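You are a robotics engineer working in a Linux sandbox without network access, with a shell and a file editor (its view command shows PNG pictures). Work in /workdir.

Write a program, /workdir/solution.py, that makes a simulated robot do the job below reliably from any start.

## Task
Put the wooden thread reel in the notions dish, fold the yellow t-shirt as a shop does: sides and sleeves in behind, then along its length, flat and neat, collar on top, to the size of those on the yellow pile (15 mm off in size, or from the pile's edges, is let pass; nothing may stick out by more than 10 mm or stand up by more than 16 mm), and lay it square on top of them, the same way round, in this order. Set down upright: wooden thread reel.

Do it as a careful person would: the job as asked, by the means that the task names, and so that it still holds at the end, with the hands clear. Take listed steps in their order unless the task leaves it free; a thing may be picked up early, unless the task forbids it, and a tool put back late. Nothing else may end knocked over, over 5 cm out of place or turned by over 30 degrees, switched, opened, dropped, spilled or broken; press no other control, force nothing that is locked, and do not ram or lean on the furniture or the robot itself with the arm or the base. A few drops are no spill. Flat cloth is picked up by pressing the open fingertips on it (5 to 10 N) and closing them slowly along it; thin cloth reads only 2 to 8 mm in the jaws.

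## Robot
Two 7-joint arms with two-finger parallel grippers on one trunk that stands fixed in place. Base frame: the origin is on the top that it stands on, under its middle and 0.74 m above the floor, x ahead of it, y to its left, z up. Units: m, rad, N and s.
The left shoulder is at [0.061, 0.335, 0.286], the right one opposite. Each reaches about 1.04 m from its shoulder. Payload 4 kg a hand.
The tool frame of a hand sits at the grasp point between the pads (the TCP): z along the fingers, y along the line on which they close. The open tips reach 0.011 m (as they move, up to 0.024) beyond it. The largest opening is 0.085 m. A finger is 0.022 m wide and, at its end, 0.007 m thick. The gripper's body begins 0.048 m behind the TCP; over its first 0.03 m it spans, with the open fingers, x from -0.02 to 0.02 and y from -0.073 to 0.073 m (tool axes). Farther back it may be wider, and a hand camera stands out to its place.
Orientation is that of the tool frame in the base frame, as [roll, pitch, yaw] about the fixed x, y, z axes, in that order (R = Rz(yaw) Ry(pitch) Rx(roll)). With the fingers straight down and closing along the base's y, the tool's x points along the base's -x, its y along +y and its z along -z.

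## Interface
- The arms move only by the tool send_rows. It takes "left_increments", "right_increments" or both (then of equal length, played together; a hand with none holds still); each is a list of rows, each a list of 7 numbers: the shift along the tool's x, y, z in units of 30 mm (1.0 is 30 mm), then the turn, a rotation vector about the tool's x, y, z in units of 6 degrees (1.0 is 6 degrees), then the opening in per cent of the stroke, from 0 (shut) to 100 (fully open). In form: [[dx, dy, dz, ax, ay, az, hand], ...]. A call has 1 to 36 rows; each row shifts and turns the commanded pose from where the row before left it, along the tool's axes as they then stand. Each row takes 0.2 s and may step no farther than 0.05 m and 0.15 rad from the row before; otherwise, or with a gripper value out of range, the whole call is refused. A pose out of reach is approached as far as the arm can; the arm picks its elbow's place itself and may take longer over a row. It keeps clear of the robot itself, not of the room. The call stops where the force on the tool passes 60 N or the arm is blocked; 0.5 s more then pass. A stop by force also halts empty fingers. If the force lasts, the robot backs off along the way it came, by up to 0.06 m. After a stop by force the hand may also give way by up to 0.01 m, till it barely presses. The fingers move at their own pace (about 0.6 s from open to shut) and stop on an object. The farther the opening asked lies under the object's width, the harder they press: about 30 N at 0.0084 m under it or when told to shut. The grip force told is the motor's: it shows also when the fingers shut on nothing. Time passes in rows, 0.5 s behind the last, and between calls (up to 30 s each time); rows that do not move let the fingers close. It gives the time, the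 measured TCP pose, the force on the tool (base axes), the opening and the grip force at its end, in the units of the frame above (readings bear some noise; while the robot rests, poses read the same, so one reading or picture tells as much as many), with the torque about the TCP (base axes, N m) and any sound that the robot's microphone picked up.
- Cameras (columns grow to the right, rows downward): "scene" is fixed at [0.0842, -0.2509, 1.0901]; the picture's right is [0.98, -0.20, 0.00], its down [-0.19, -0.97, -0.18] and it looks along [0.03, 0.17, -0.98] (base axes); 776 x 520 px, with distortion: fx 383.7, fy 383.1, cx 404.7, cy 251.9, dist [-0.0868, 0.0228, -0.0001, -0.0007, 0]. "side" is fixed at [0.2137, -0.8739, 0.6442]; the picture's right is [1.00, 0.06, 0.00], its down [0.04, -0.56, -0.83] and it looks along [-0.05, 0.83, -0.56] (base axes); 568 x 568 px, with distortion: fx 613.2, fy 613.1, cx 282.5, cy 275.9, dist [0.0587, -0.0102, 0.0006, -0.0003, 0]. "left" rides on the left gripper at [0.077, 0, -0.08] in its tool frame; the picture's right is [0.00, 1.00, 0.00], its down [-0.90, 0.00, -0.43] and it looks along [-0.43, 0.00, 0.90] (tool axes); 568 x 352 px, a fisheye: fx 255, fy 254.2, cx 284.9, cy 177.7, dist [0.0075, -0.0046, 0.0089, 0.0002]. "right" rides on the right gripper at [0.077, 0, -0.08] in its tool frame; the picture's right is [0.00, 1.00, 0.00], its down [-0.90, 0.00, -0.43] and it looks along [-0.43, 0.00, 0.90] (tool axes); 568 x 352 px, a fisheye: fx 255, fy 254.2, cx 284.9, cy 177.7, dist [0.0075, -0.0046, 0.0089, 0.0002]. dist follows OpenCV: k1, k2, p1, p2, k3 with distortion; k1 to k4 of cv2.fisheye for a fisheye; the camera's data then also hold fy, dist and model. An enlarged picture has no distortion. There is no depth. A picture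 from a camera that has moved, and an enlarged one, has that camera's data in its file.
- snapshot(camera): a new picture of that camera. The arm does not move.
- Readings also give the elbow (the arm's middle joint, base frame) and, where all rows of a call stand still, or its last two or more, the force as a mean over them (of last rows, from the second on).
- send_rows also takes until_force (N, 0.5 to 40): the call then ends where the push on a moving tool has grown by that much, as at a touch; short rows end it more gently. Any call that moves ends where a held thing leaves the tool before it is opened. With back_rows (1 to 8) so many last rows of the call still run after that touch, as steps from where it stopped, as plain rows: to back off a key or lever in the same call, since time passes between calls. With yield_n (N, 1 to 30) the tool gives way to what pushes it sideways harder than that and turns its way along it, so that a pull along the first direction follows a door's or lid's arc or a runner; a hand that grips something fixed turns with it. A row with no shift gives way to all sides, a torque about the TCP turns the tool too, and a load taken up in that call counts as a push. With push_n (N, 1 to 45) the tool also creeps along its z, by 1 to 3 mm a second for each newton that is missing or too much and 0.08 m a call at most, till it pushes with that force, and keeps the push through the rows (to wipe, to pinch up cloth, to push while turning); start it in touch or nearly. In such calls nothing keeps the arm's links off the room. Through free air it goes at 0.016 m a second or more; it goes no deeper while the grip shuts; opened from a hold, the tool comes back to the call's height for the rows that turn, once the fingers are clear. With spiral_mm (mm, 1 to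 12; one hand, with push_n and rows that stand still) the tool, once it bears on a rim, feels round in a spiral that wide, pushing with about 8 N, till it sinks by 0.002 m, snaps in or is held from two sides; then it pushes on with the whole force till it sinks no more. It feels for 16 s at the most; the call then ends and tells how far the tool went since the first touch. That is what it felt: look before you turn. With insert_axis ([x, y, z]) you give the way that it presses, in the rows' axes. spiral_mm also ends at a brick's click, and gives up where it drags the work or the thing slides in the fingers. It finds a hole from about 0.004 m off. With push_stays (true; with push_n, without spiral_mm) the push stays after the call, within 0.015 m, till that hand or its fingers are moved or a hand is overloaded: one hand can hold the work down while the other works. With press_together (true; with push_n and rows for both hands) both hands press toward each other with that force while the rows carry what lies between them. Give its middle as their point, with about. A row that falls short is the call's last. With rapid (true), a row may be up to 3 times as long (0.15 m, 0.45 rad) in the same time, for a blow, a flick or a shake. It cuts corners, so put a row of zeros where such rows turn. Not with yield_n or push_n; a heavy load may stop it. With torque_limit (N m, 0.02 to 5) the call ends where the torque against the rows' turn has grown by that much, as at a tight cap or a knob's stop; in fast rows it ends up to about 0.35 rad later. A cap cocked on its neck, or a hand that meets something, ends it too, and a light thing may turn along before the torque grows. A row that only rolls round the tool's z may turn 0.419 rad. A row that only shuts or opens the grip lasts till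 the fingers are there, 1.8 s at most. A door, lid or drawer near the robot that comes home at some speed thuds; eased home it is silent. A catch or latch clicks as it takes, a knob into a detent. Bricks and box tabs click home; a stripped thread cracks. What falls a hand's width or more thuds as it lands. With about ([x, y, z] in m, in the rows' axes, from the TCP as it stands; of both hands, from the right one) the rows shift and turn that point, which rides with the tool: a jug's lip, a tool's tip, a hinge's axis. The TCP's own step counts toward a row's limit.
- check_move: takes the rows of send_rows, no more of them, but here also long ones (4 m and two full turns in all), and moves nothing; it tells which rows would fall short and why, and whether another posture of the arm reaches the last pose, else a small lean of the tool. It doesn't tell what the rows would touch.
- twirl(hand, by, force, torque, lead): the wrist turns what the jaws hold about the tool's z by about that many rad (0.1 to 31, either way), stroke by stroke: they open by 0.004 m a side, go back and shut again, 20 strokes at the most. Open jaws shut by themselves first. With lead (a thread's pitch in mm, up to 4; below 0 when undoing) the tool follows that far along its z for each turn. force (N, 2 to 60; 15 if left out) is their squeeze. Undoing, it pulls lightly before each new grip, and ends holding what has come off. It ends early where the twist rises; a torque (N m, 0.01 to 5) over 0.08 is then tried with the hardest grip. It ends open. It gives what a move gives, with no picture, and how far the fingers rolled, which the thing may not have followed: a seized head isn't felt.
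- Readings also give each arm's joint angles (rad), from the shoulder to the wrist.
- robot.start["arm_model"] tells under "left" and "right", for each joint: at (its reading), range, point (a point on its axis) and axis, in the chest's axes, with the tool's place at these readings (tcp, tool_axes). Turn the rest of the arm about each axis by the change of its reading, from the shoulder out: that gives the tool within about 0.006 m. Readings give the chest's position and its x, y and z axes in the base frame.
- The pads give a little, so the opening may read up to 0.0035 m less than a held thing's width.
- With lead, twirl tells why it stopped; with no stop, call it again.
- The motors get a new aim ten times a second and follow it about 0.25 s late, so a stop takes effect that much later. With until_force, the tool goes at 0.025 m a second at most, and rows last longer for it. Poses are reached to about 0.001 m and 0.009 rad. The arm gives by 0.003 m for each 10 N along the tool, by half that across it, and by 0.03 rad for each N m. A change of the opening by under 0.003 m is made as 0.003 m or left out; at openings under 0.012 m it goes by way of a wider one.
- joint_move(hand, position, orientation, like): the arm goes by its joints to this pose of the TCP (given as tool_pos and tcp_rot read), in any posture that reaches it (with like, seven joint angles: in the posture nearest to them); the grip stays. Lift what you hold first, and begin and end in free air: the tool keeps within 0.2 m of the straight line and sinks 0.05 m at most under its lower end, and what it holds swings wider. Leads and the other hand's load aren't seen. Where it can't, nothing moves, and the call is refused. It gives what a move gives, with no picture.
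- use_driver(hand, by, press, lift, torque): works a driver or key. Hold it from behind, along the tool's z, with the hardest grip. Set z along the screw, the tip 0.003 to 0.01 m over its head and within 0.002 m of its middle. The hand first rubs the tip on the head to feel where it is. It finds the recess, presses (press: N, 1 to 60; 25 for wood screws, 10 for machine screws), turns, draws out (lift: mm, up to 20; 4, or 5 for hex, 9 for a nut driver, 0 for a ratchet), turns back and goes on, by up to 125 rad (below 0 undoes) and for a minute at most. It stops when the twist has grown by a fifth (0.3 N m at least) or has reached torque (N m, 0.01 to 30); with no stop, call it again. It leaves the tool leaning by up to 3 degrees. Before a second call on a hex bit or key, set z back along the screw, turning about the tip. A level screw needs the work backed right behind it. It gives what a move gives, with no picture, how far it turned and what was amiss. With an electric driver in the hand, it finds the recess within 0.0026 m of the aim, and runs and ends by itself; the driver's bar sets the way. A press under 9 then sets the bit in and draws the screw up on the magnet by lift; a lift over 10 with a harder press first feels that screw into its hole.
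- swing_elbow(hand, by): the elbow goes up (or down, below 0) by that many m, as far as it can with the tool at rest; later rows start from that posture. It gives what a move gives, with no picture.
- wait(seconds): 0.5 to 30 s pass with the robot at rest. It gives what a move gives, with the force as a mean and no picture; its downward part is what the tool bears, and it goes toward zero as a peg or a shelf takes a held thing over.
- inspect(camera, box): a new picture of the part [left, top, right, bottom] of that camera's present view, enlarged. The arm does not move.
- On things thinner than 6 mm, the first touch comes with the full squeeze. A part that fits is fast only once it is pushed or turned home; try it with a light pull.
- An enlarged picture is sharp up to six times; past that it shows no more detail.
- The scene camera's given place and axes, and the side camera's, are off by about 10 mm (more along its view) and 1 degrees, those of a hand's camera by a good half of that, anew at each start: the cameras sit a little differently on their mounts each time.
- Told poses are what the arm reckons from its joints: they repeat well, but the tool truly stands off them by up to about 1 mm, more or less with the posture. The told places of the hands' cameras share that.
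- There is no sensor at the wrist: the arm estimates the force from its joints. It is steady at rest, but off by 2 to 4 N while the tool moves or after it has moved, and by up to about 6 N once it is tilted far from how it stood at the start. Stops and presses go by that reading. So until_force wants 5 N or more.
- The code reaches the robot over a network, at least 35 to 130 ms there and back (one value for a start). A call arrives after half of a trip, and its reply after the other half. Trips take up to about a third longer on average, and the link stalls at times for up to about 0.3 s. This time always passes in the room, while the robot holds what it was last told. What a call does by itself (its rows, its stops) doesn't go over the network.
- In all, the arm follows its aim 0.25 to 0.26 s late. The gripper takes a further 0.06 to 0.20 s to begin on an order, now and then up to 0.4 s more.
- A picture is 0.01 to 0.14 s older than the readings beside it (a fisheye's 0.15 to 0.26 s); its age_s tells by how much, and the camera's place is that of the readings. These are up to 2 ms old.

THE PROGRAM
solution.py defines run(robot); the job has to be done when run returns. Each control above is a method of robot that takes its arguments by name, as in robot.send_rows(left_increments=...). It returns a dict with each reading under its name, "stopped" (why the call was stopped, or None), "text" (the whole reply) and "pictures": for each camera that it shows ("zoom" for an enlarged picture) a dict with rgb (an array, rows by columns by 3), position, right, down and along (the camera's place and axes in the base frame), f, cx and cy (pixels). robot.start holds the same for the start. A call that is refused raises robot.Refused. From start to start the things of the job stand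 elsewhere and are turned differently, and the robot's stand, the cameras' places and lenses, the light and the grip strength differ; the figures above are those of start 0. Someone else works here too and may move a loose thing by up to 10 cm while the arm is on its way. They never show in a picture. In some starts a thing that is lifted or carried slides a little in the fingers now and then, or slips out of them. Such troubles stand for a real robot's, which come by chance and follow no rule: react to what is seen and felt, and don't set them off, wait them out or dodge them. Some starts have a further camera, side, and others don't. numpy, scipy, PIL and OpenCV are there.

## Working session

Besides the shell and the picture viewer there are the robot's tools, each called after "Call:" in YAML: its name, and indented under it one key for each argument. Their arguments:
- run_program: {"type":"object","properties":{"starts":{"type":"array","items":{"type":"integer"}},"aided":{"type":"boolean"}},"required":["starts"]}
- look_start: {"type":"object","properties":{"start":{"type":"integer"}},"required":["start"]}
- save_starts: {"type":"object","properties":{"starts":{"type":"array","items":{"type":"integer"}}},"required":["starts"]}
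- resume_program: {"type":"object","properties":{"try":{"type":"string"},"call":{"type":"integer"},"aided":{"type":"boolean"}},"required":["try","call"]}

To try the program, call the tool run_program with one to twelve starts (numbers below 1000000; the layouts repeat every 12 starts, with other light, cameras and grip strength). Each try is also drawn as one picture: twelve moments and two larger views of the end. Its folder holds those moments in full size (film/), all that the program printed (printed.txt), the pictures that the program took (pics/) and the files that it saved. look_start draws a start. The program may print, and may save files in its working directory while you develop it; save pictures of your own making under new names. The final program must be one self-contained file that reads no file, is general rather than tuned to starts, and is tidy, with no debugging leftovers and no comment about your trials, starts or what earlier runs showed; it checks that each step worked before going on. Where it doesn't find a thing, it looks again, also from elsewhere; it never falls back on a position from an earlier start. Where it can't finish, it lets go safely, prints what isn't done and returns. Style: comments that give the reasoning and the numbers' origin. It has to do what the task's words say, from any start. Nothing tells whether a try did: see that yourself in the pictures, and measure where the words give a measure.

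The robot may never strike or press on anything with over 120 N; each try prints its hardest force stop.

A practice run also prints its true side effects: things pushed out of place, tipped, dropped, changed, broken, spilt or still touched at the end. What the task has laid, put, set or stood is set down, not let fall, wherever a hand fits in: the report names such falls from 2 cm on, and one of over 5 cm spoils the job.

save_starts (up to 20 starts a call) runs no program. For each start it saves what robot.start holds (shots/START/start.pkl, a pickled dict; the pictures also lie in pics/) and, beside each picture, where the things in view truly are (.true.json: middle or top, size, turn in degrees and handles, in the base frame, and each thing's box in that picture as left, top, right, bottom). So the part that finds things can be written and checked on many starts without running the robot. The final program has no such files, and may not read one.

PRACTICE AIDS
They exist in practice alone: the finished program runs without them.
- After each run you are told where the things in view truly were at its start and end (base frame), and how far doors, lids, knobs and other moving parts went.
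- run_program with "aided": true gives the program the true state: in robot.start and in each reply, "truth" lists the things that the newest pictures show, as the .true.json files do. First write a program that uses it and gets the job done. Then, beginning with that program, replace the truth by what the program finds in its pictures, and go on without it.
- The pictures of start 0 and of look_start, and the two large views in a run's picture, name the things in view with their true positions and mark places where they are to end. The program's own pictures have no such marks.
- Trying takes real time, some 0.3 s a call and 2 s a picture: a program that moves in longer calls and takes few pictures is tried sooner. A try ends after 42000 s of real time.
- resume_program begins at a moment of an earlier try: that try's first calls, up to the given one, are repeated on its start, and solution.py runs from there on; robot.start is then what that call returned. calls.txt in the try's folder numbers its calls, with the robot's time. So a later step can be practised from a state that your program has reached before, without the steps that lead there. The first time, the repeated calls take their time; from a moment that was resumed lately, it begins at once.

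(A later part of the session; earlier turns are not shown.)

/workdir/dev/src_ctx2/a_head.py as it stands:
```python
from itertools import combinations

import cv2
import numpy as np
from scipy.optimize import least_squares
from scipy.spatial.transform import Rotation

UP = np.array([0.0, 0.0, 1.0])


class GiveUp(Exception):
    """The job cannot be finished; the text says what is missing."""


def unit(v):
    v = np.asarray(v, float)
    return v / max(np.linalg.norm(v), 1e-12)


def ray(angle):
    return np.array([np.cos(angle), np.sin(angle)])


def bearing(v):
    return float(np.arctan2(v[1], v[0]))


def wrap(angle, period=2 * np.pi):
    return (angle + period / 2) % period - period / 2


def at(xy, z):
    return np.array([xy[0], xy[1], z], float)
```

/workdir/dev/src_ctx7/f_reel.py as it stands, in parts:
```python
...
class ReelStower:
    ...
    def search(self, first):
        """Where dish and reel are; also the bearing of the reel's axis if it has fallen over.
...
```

```bash
cd /workdir; cut -c1-170 runs/045_start50/log.txt | grep -v "^    T\|^fallen" | sed -n 11,44p; grep "STEP MISHAP" runs/045_*/log.txt | cut -c1-130 | uniq -c
```

```text
[34.5 r29] go 9 rows {} arrived=True 
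    L [0.304, 0.197, 0.324] F[-0.1, 0.5, -0.8] gap 85.3 gf 0.1 q[0.54, 0.08, 0.04, 1.74, 0.0, 1.52, -0.5]
reel (array([0.31421155, 0.34794232]), array([0.178, 0.342]), None)
[38.2 r33] go 6 rows {} arrived=True 
    L [0.231, 0.346, 0.141] F[-0.4, 1.1, -0.1] gap 85.3 gf 0.1 q[0.18, 0.33, 0.32, 2.25, -0.07, 1.02, 0.13]
[40.6 r36] go 2 rows {} arrived=True 
    L [0.21, 0.345, 0.096] F[0.0, 0.2, 1.5] gap 64.3 gf 0.0 q[0.15, 0.43, 0.29, 2.37, -0.11, 0.81, 0.18]
[43.3 r38] go 2 rows {'until_force': 15} arrived=True 
    L [0.188, 0.344, 0.051] F[0.1, 0.1, 0.8] gap 64.3 gf 0.0 q[0.1, 0.56, 0.24, 2.47, -0.17, 0.58, 0.23]
[45.1 r39] go 4 rows {} arrived=True 
    L [0.188, 0.344, 0.051] F[0.1, 0.5, 0.7] gap 30.4 gf 0.0 q[0.09, 0.57, 0.24, 2.46, -0.17, 0.58, 0.24]
STEP MISHAP the reel is not in the fingers
[47.5 r41] go 8 rows {} arrived=True 
    L [0.227, 0.346, 0.132] F[-0.9, 0.7, -0.4] gap 48.4 gf 0.0 q[0.15, 0.35, 0.3, 2.27, -0.07, 0.98, 0.14]
[49.3 r42] go 6 rows {} arrived=True 
    L [0.304, 0.198, 0.324] F[0.0, 2.1, -1.5] gap 85.3 gf 0.1 q[0.55, 0.07, 0.05, 1.75, 0.0, 1.51, -0.5]
reel (array([0.31449997, 0.34724998]), array([0.121, 0.398]), None)
[53.1 r46] go 8 rows {} arrived=False stopped in row 8 (left hand): the arm was blocked; the commanded pose is now the measured one
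    >> the left forearm leant on something, up to 41 N
    >> stops so far: 1
    >> stopped in row 8 (left hand): the arm was blocked; the commanded pose is now the measured one
    L [0.195, 0.39, 0.174] F[-1.1, 0.1, -0.2] gap 85.3 gf 0.2 q[-0.13, 0.19, 0.55, 2.3, -0.17, 1.12, 0.2]
STEP MISHAP stopped in row 8 (left hand): the arm was blocked; the commanded pose is now the measured one
[55.5 r48] go 9 rows {} arrived=True 
    >> the left forearm leant on something, up to 16 N
    >> stops so far: 1
    L [0.223, 0.42, 0.256] F[-1.1, -0.8, -1.0] gap 85.3 gf 0.1 q[-0.15, 0.22, 0.6, 1.99, -0.14, 1.52, 0.0]
[58.5 r50] go 11 rows {} arrived=True 
    >> stops so far: 1
    L [0.305, 0.197, 0.324] F[-0.5, 2.0, -0.1] gap 85.3 gf 0.1 q[0.52, 0.08, 0.03, 1.74, 0.0, 1.52, -0.49]
reel (array([0.31450003, 0.34725001]), array([0.122, 0.398]), None)
[62.4 r54] go 8 rows {} arrived=False stopped in row 8 (left hand): the arm was blocked; the commanded pose is now the measured one
    >> the left forearm leant on something, up to 53 N
    >> hardest press of base, trunk or arm so far: 36 N
      1 runs/045_start49/log.txt:STEP MISHAP the fingers get no firm hold of the cloth
      1 runs/045_start50/log.txt:STEP MISHAP the reel is not in the fingers
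      2 runs/045_start50/log.txt:STEP MISHAP stopped in row 8 (left hand): the arm was blocked; the commanded pose is now the measured one
      1 runs/045_start50/log.txt:STEP MISHAP stopped in row 10 (left hand): the arm was blocked; the commanded pose is now the measured on
      1 runs/045_start50/log.txt:STEP MISHAP stopped in row 9 (left hand): the arm was blocked; the commanded pose is now the measured one
      1 runs/045_start50/log.txt:STEP MISHAP stopped in row 8 (left hand): the arm was blocked; the commanded pose is now the measured one
      3 runs/045_start50/log.txt:STEP MISHAP stopped in row 17 (left hand): the arm was blocked; the commanded pose is now the measured on
      1 runs/045_start56/log.txt:STEP MISHAP the fingers get no firm hold of the cloth
      1 runs/045_start57/log.txt:STEP MISHAP the reel is not in the fingers
```

```bash
cd /workdir; for s in 48 49 51 52 53 54 55 56 57 58 59; do awk -v s=$s '/^N pats/{p=$0} /^N  true/{t=$0} /STEP OFF|STEP END/{ if(p!=""){sub(/peaks.*/,"",p); print s, $2, substr(p,8), substr(t,8)}; p=""}' runs/045_start$s/log.txt | sed 's/  */ /g' | cut -c1-250; done
```

```text
48 OFF over [ 9. -8. 2. -1.] beyond [10. 7. 5. 2.] print [-16. -30.] med/top 0.0633 0.0755 9871 [[-58, 66], [71, 56], [-8, 14], [24, 45], [7, 105]] 0.072 [[95, 89], [-70, 101], [-83, -87], [82, -93]]
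48 OFF over [ 12. -10. -2. 1.] beyond [13. 5. -2. 2.] print [-10. -26.] med/top 0.0621 0.0699 9909 [[-71, 58], [91, 39], [1, 33], [44, 40], [3, 105]] 0.069 [[102, 92], [-74, 101], [-85, -84], [85, -89]]
49 END over [0. 2. 8. 8.] beyond [4. 5. 8. 8.] print [-12. -55.] med/top 0.0648 0.07 10329 [[-53, 52], [21, 66], [-22, 25], [27, 28], [-17, 96]] 0.07 [[-92, 81], [-83, -101], [83, -91], [83, 75]]
51 END over [ 1. -5. -3. 1.] beyond [ 3. -1. -2. 1.] print [-11. -57.] med/top 0.0605 0.0667 10211 [[-32, 84], [43, 82], [-34, 13], [52, 14], [-2, 88]] 0.067 [[-85, 79], [-86, -92], [81, -97], [82, 74]]
52 END over [ 5. -8. -2. -1.] beyond [7. 5. 0. 2.] print [-11. -39.] med/top 0.0617 0.0696 10005 [[-48, 78], [45, 72], [-19, 14], [56, 29], [7, 105]] 0.071 [[98, 79], [-70, 99], [-82, -83], [82, -91]]
53 OFF over [ 8. -1. -7. -0.] beyond [14. 7. -1. 3.] print [-12. -44.] med/top 0.0604 0.0679 10365 [[-38, 84], [48, 66], [-9, 26], [52, 28], [14, 100]] 0.07 [[-71, 93], [-81, -86], [83, -92], [102, 78]]
53 END over [-2. -5. 2. 1.] beyond [5. 4. 3. 3.] print [-20. -53.] med/top 0.0592 0.0656 10384 [[-40, 73], [39, 76], [-25, 5], [47, 35], [-8, 97]] 0.069 [[-84, 85], [-76, -97], [81, -94], [83, 78]]
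54 END over [ 4. -5. 7. -1.] beyond [5. 6. 9. 2.] print [-11. -40.] med/top 0.0618 0.0673 10681 [[-52, 69], [51, 83], [-19, 11], [48, 42], [7, 100]] 0.068 [[-79, 93], [-84, -95], [84, -88], [90, 90]]
55 END over [-4. -9. -5. -9.] beyond [ 4. 8. -2. 1.] print [-16. -34.] med/top 0.0621 0.0691 9469 [[-39, 84], [44, 69], [-31, 12], [53, 46], [5, 104]] 0.07 [[85, 88], [-80, 96], [-76, -87], [86, -82]]
56 OFF over [15. -7. -3. -4.] beyond [15. 6. -3. 2.] print [-14. -40.] med/top 0.061 0.0682 10938 [[-37, 77], [78, 78], [-1, 21], [50, 35], [3, 104]] 0.069 [[103, 75], [-80, 92], [-84, -87], [84, -89]]
56 END over [-1. -6. -5. -4.] beyond [ 3. 5. -3. 2.] print [-12. -42.] med/top 0.0646 0.0744 9505 [[-32, 93], [44, 63], [23, -16], [53, 35], [3, 100]] 0.073 [[86, 82], [-82, 90], [-80, -84], [87, -84]]
57 END over [ 0. -5. 3. 4.] beyond [3. 4. 4. 4.] print [ -8. -51.] med/top 0.0634 0.0695 9878 [[-69, 87], [41, 63], [-34, 5], [46, 23], [5, 96]] 0.07 [[-80, 89], [-88, -88], [84, -101], [80, 87]]
58 END over [ 0. -4. 4. 5.] beyond [ 3. 11. 4. 6.] print [-18. -43.] med/top 0.0629 0.0717 10312 [[-33, 24], [35, 55], [-11, 16], [36, 32], [-11, 103]] 0.072 [[-86, 90], [-83, -99], [92, -89], [83, 89]]
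59 OFF over [ 2. -8. 1. -0.] beyond [ 4. -4. 2. 3.] print [-11. -61.] med/top 0.0598 0.0666 10404 [[-39, 87], [55, 88], [-25, 17], [52, 18], [-4, 87]] 0.066 [[-95, 77], [-78, -99], [83, -93], [94, 74]]
```

```bash
cd /workdir; cat dev/xfer.py | head -30; for s in 48 49 51 52 53 54 55 56 57 58 59; do grep "^size\|^flaps\|^N pats\|STEP OFF\|STEP END" runs/045_start$s/log.txt | python3 -c "
import sys,re
rows=[];last=''
for l in sys.stdin:
    if l.startswith('size'):
        v=[int(round(float(x)*1000)) for x in re.findall(r'0\.\d*',l.split(']')[0])]; rows.append(v)
    elif l.startswith('flaps'): fl=[int(float(x)*1000) for x in re.findall(r'0\.\d+',l)]; rows=[]
    elif l.startswith('N pats'): last=re.search(r'beyond (\[[^\]]*\])',l)[1]
    elif last: print($s,l[5:8],'flaps',fl,'strip',rows[0][0],rows[0][1:6],rows[0][-1],'pk',rows[1][0],rows[1][1:5],'pressed',rows[2][0],rows[2][1:5],rows[2][-1],last); last=''
"; done; grep -B1 -A3 "not in the fingers" runs/045_start57/log.txt | head -3 | cut -c1-120; grep "^reel" runs/045_start57/log.txt
```

```text
# xfer.py glob... : gaps in the transfer against the shape on the pile
import sys,glob,re,ast,numpy as np
for pat in sys.argv[1:]:
  for f in sorted(glob.glob(f'/workdir/runs/{pat}/log.txt')):
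    L=open(f).read().split('\n')
    for i,l in enumerate(L):
        if l.startswith('N laid'):
            j=i
            while j>0 and 'gap 2' not in L[j] or (j>0 and float(re.search(r'gap ([\d.]+)',L[j])[1])<15): j-=1
            while j>0 and not re.search(r'go (2[3-9]|3\d) rows',L[j]): j-=1
            g=lambda k:[float(re.search(r'gap ([\d.]+)',L[k+d])[1]) for d in (1,2)]
            try: gaps=g(j); pre=g(j-3)
            except Exception: continue
            tight=[x for x in L[j-14:j] if x.startswith(('TIGHT','REPINCH'))]
            size=([x for x in L[:j] if x.startswith('size')] or ['size 0 [0 0]'])[-1]
            w=[float(v) for v in re.search(r'\[([^\]]*)\]',size)[1].split()]
            m=re.match(r'N  true (\[\[.*?\]\]) ([\d.]+) (\[\[.*\]\])',L[i+1])
            if not m: continue
            own=np.array(ast.literal_eval(m[1])); c=np.array(ast.literal_eval(m[3]))
            n=own[4]; c=np.array([c[np.argmax(c@d)] for d in ((1,1),(-1,1),(-1,-1),(1,-1))])
            print(f.split('/')[-2],'gap',pre,gaps,'len',size.split()[1],'w',w[0],w[-1],'| neck',n.tolist(),'sh',(c[:2,0]-n[0]).tolist(),'W',c[0,0]-c[1,0],'fold',c[2:,1].tolist(),'hem',(own[:2]-[0,n[1]]).tolist(),'slv',(own[2:4]-n).tolist(),len(tight),'top',m[2],'t',round(float(L[j][1:].split()[0])-float(L[j-3][1:].split()[0]),1))
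48 OFF flaps [46, 90] strip 385 [165, 169, 168, 171, 170] 160 pk 192 [177, 174, 173, 175] pressed 190 [182, 180, 182, 182] 175 [10.  7.  5.  2.]
48 OFF flaps [44, 81] strip 383 [162, 163, 166, 168, 166] 149 pk 199 [173, 176, 172, 168] pressed 196 [185, 186, 186, 178] 174 [13.  5. -2.  2.]
49 END flaps [46, 89] strip 386 [167, 168, 169, 168, 168] 153 pk 200 [167, 166, 165, 168] pressed 193 [169, 172, 174, 177] 169 [4. 5. 8. 8.]
51 END flaps [45, 92] strip 384 [166, 167, 168, 167, 168] 157 pk 197 [171, 172, 168, 169] pressed 193 [176, 177, 177, 177] 169 [ 3. -1. -2.  1.]
52 END flaps [44, 92] strip 384 [169, 169, 168, 169, 171] 159 pk 198 [187, 184, 181, 178] pressed 193 [188, 190, 189, 187] 173 [7. 5. 0. 2.]
53 OFF flaps [47, 85] strip 387 [170, 171, 165, 169, 168] 152 pk 190 [181, 180, 177, 176] pressed 189 [182, 181, 181, 179] 171 [14.  7. -1.  3.]
53 END flaps [33, 84] strip 382 [169, 170, 168, 170, 170] 167 pk 192 [176, 177, 176, 176] pressed 190 [184, 185, 182, 182] 169 [5. 4. 3. 3.]
54 END flaps [41, 87] strip 382 [170, 170, 169, 172, 174] 156 pk 193 [182, 185, 185, 184] pressed 191 [184, 185, 186, 185] 178 [5. 6. 9. 2.]
55 END flaps [43, 95] strip 384 [163, 162, 164, 164, 165] 156 pk 190 [178, 177, 172, 173] pressed 192 [182, 180, 176, 178] 168 [ 4.  8. -2.  1.]
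56 OFF flaps [35, 89] strip 384 [174, 170, 174, 174, 175] 154 pk 190 [177, 174, 172, 171] pressed 189 [179, 178, 182, 183] 173 [15.  6. -3.  2.]
56 END flaps [35, 85] strip 384 [165, 168, 167, 167, 170] 159 pk 188 [171, 168, 169, 168] pressed 187 [175, 173, 173, 172] 168 [ 3.  5. -3.  2.]
57 END flaps [47, 98] strip 384 [163, 168, 168, 171, 172] 163 pk 193 [169, 169, 170, 171] pressed 191 [173, 172, 174, 175] 175 [3. 4. 4. 4.]
58 END flaps [36, 90] strip 378 [172, 172, 170, 170, 172] 152 pk 194 [184, 182, 181, 181] pressed 194 [192, 191, 190, 186] 179 [ 3. 11.  4.  6.]
59 OFF flaps [48, 90] strip 380 [167, 167, 168, 170, 172] 159 pk 189 [171, 173, 173, 175] pressed 188 [175, 178, 177, 177] 174 [ 4. -4.  2.  3.]
    L [0.183, 0.387, 0.05] F[1.1, 2.1, 2.5] gap 30.4 gf 0.0 q[-0.14, 0.57, 0.38, 2.46, -0.28, 0.59, 0.38]
STEP MISHAP the reel is not in the fingers
[47.9 r41] go 8 rows {} arrived=True 
reel (array([0.28212222, 0.30843711]), array([0.173, 0.384]), None)
reel (array([0.28171003, 0.30827999]), array([0.177, 0.288]), None)
reel None
reel None
```

```bash
cd /workdir; python3 dev/lastp.py 045 48 53 56 59 58
```

```text
(no output)
```

View /workdir/pics/a.png

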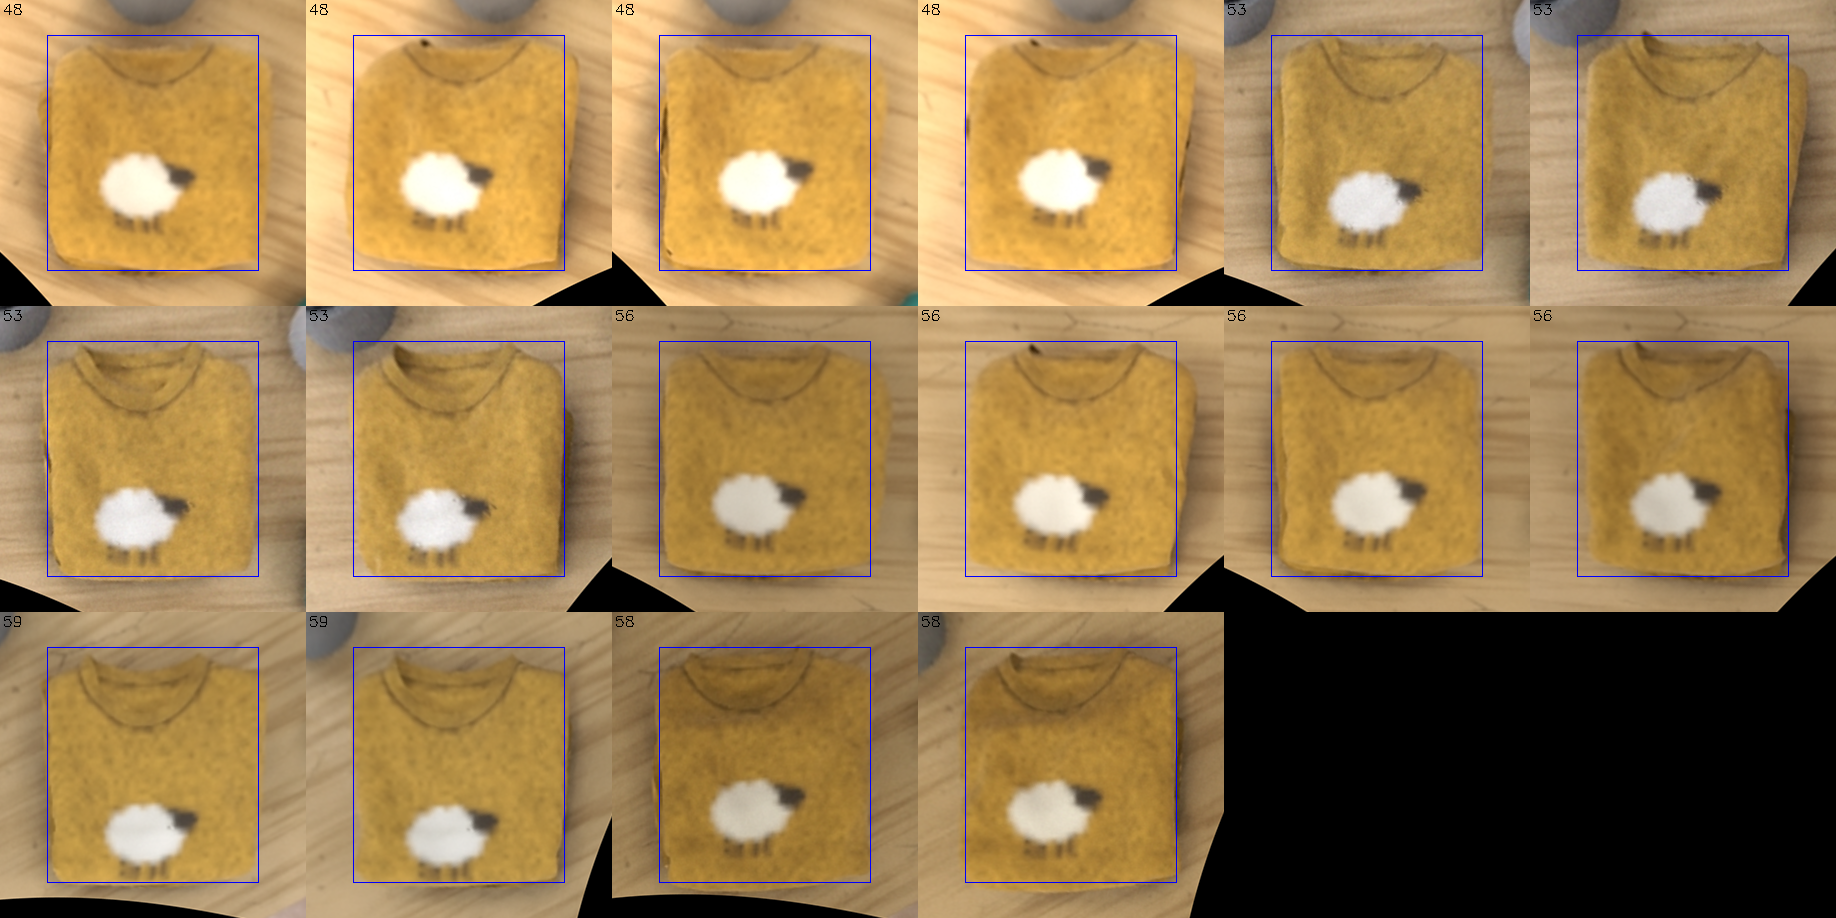

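```bash
cd /workdir; wc -l src/*.py; cat dev/build.sh; cat dev/e29.py
```

```text
   44 src/a_head.py
  204 src/b_motion.py
  171 src/c_vision.py
  109 src/d_shirt.py
  198 src/e_scene.py
  156 src/f_reel.py
  665 src/g_fold.py
   84 src/h_job.py
   48 src/z_log.py
 1679 total
#!/bin/bash
# build.sh experiment.py : library parts + log + experiment -> solution.py
cd /workdir; cat src/[a-y]_*.py src/z_log.py "$@" > solution.py; python3 -m py_compile solution.py && echo built
def run(robot):
    Job(robot).run()
    LOG.w('STEP END'); print(''.join(s[0] for s in LOG.steps))
```

```bash
cd /workdir; cat src/a_head.py src/b_motion.py
```

```text
import re
from itertools import combinations, product

import cv2
import numpy as np
from scipy.optimize import least_squares
from scipy.spatial.transform import Rotation

UP = np.array([0.0, 0.0, 1.0])
X_AXIS, Y_AXIS = np.eye(2)
UPRIGHT = (0.0, 0.0)


class GiveUp(Exception):
    """The job cannot be finished; the text says what is missing."""


class Mishap(Exception):
    """A step went wrong in a way that a new look and another attempt can mend."""


def unit(v):
    v = np.asarray(v, float)
    return v / max(np.linalg.norm(v), 1e-12)


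def ray(angle):
    return np.array([np.cos(angle), np.sin(angle)])


def bearing(v):
    return float(np.arctan2(v[1], v[0]))


def left_of(v):
    return np.array([-v[1], v[0]])


def wrap(angle, period=2 * np.pi):
    return (angle + period / 2) % period - period / 2


def at(xy, z):
    return np.array([xy[0], xy[1], z], float)


# --------------------------------------------------------------------------------------------
# Moving the arms
# --------------------------------------------------------------------------------------------

ROW_TIME, ROW_SHIFT, ROW_TURN, CALL_ROWS = 0.2, 0.045, 0.14, 36   # just inside send_rows' limits
STROKE = 0.085
TIPS = 0.0235       # the shut fingertips stand this far beyond the TCP; aims are for that point


def tip_reach(gap):
    """How far the fingertips stand beyond the TCP: they swing on 57 mm links, which gives the
    stated 11 mm when open and 24 mm when shut."""
    swing = gap / 2 / 0.0572 - 0.09
    return 0.011 + 0.0572 * (np.sqrt(1 - swing ** 2) - 0.758)


class Aim:
    """Where a hand is to go; what is left out stays as it is.

    heading: the side of the tool on which its camera sits (the jaws close across that way).
    lean: how the fingertips lean out of the vertical, a level vector as long as the angle."""

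    def __init__(self, pos=None, heading=None, gap=None, lean=None):
        self.pos, self.heading, self.gap, self.lean = pos, heading, gap, lean

    def after(self, old):
        return Aim(*[o if n is None else np.array(n, float) for n, o in (
            (self.pos, old.pos), (self.heading, old.heading), (self.gap, old.gap), (self.lean, old.lean))])

    def toward(self, new, f):
        return Aim(*[o + (n - o) * f for n, o in (
            (new.pos, self.pos), (new.heading, self.heading), (new.gap, self.gap), (new.lean, self.lean))])


class Hand:
    """One arm, kept with its elbow up in the upright plane through shoulder and wrist."""

    def __init__(self, name, start):
        self.name, self.side = name, 1 if name == "left" else -1
        self.shoulder = np.array([0.06, 0.335 * self.side, 0.286])
        self.upper, self.fore, self.wrist = 0.421, 0.314, 0.309 + TIPS
        self.least_q2 = 0.08 if name == "left" else -0.45     # a wall stands close behind the left elbow
        self.aim = None                 # the last Aim in full
        self.pos = self.rot = None      # the pose that the next row starts from

    def fold(self, pos, along):
        """Joints 2, 4 and 6 and the wrist's bearing, for tool axes `along` (n x 3)."""
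        w = pos - self.wrist * along - self.shoulder
        out, span = np.hypot(w[:, 0], w[:, 1]), np.linalg.norm(w, axis=1)
        a, b = self.upper, self.fore
        d = np.clip(span, a - b + 1e-3, a + b - 1e-3)
        q4 = np.pi - np.arccos((a * a + b * b - d * d) / (2 * a * b))
        q2 = np.arctan2(out, w[:, 2]) - np.arccos((a * a + d * d - b * b) / (2 * a * d))
        az = np.arctan2(w[:, 1], w[:, 0])
        s = np.sin(q2 + q4)
        forearm = np.stack([s * np.cos(az), s * np.sin(az), np.cos(q2 + q4)], 1)
        q6 = np.arccos(np.clip((forearm * along).sum(1), -1, 1))
        return q2, q4, q6, az, span

    def strain(self, pos, leans):
        """How far (m) each lean leaves the arm outside its range: the elbow (2.53 rad at most) needs
        the wrist 0.26 m off, the arm ends at 0.735 m, and the wrist bends by 2.04 rad at most."""
        angle = np.linalg.norm(leans, axis=1)
        along = np.column_stack([leans * np.sinc(angle / np.pi)[:, None], -np.cos(angle)])
        q2, _, q6, _, span = self.fold(pos, along)
        return np.maximum.reduce([0.26 - span, span - 0.715, (q6 - 1.92) * 0.3, (self.least_q2 - q2) * 0.3, 0 * span])

    def rotation(self, aim):
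        """The tool's axes for an aim, leaning toward or from the shoulder no more than it has to."""
        extra = np.radians(np.arange(-50.0, 80.0, 0.25))
        leans = aim.lean + extra[:, None] * unit((aim.pos - self.shoulder)[:2])
        lx, ly = leans[np.argmin(self.strain(aim.pos, leans) * 1e3 + np.abs(extra))]
        c, s = ray(aim.heading)
        return Rotation.from_rotvec([ly, -lx, 0]).as_matrix() @ np.array([[c, s, 0], [s, -c, 0], [0, 0, -1]])

    def level_grip(self, pos, heading):
        """An aim whose jaws close level, so that both fingertips bear: it may lean only along its
        heading, which therefore swerves where the reach asks for it."""
        angles = np.radians(np.arange(-40.0, 40.5, 1.0))
        best = None
        for swerve in np.radians(np.arange(-90, 90, 5)):
            leans = angles[:, None] * ray(heading + swerve)
            # The camera stands out by 0.1 m, and has to keep off the other arm's foot.
            room = np.linalg.norm(pos[:2] + 0.085 * ray(heading + swerve) - self.shoulder[:2] * (1, -1))
            cost = (self.strain(pos, leans) + max(0.115 - room, 0)) * 1e3 + np.abs(angles) + 2 * abs(swerve)
            if best is None or cost.min() < best[0]:
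                best = cost.min(), Aim(pos, heading + swerve, None, leans[cost.argmin()])
        return best[1]

    def posture(self, aim):
        rot = self.rotation(aim)
        q2, q4, q6, az, _ = (float(v[0]) for v in self.fold(aim.pos, rot[None, :, 2]))
        return [-self.side * az, q2, 0.0, q4, 0.0, q6, -self.side * float(wrap(aim.heading - az))]

    def heading_for(self, pos, closing):
        """Of the two headings that close the jaws along this bearing, the one farther from the
        last joint's stop (which lies where the camera faces the arm's own base)."""
        az = bearing(pos[:2] - self.shoulder[:2])
        return az + wrap(closing + np.pi / 2 - az, np.pi)


class Arms:
    def __init__(self, robot):
        self.robot, self.reply = robot, robot.start
        self.left, self.right = Hand("left", robot.start), Hand("right", robot.start)
        for hand in (self.left, self.right):
            hand.pos, hand.rot = self.measured(hand)
            hand.aim = Aim(hand.pos, bearing(hand.rot[:, 0]), self.gap(hand), np.zeros(2))

    def measured(self, hand):
        """Where the fingertips are, and the tool's axes."""
        rot = Rotation.from_euler("xyz", self.reply[hand.name + "_tcp_rot"]).as_matrix()
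        return np.array(self.reply[hand.name + "_tool_pos"], float) + TIPS * rot[:, 2], rot

    def gap(self, hand):
        return float(np.clip(self.reply[hand.name + "_finger_gap"], 0, STROKE))

    def force(self, hand):
        return np.array(self.reply[hand.name + "_force"], float)

    def jump(self, hand, aim):
        """Go to an aim by the joints, into the standard posture. True if the arm went."""
        aim = aim.after(hand.aim)
        rot = hand.rotation(aim)
        try:
            self.reply = self.robot.joint_move(
                hand=hand.name, position=[float(v) for v in aim.pos - TIPS * rot[:, 2]], like=hand.posture(aim),
                orientation=[float(v) for v in Rotation.from_matrix(rot).as_euler("xyz")])
        except self.robot.Refused:
            LOG.w('REFUSED jump')  #DEV
            return False
        hand.pos, hand.rot = self.measured(hand)
        hand.aim = Aim(hand.pos, aim.heading, None, aim.lean).after(hand.aim)
        LOG.reply(self, 'jump', [hand])  #DEV
        return True

    def settle(self, hand):
        """The elbow wanders in the course of many rows; bring it back before it gets in the way."""
        if np.abs(np.subtract(self.reply[hand.name + "_joint angles"], hand.posture(hand.aim))).max() > 0.35:
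            self.jump(hand, Aim())

    def in_reach(self, call):
        """Rows that the arms cannot follow may throw them into another posture, so ask first."""
        text = self.robot.check_move(**call)["text"]
        if 'short' in text: LOG.w('CHECK', text[:400])  #DEV
        return all(float(m) < 0.012 and float(rad) < 0.15 for m, rad in re.findall(r"short by ([\d.]+) m and ([\d.]+) rad", text))

    def go(self, *legs, checked=False, **options):
        """Play legs one after another. A leg is a dict of hands and their aims, with "speed"
        (m/s) or "time" (s) if it is to be slower than the rows allow. True if all hands arrived."""
        hands = [h for h in (self.left, self.right) if any(h in leg for leg in legs)]
        aims = {h: h.aim for h in hands}
        poses = {h: (h.pos, h.rot) for h in hands}
        rows = {h: [] for h in hands}
        for leg in legs:
            ends = {h: leg.get(h, Aim()).after(aims[h]) for h in hands}
            longest = max(np.linalg.norm(ends[h].pos - aims[h].pos) for h in hands)
            step = min(ROW_SHIFT, leg.get("speed", 1.0) * ROW_TIME)
            count = max(1, int(np.ceil(longest / step - 1e-6)), round(leg.get("time", 0) / ROW_TIME))
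            for i in range(1, count + 1):
                mids = {h: aims[h].toward(ends[h], i / count) for h in hands}
                turns = {h: Rotation.from_matrix(poses[h][1].T @ h.rotation(mids[h])).as_rotvec() for h in hands}
                shifts = {h: mids[h].pos - poses[h][0] for h in hands}
                parts = int(np.ceil(max(max(np.linalg.norm(turns[h]) / ROW_TURN,
                                            np.linalg.norm(shifts[h]) / (ROW_SHIFT + 0.001), 1) for h in hands)))
                for h in hands:
                    pos, rot = poses[h]
                    for _ in range(parts):
                        turned = rot @ Rotation.from_rotvec(turns[h] / parts).as_matrix()
                        shift = shifts[h] / parts - TIPS * (turned[:, 2] - rot[:, 2])
                        rows[h].append([float(v) for v in (*(rot.T @ shift / 0.03),
                                                           *(turns[h] / parts / np.radians(6)),
                                                           np.clip(mids[h].gap / STROKE * 100, 0, 100))])
                        rot = turned
                    poses[h] = mids[h].pos, rot
            aims = ends
        total = len(rows[hands[0]])
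        calls = [{h.name + "_increments": rows[h][i:i + CALL_ROWS] for h in hands} for i in range(0, total, CALL_ROWS)]
        if checked and not self.in_reach(calls[0]):
            return False
        for call in calls:
            self.reply = self.robot.send_rows(**call, **options)
            if self.reply["stopped"]:
                break
        arrived = not self.reply["stopped"]
        for h in hands:
            h.aim, (h.pos, h.rot) = aims[h], poses[h]
            pos, rot = self.measured(h)
            # Pressed on something, the tool stands off its order by 0.3 mm for each newton.
            push = self.force(h) @ rot[:, 2]
            order = pos - rot[:, 2] * push * 0.0003 if push < -4 else pos
            off = np.linalg.norm(order - h.pos)
            arrived &= off < 0.012
            if off > 0.002 or Rotation.from_matrix(rot.T @ h.rot).magnitude() > 0.02 or "until_force" in options:
                h.pos, h.rot = order, rot
                h.aim = Aim(order).after(h.aim)
        LOG.reply(self, f'go {total} rows {options} arrived={arrived}', hands)  #DEV
        return arrived

    def must(self, *legs, **options):
        if not self.go(*legs, **options):
            raise Mishap(self.reply["stopped"] or "a hand does not get to its place")
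```

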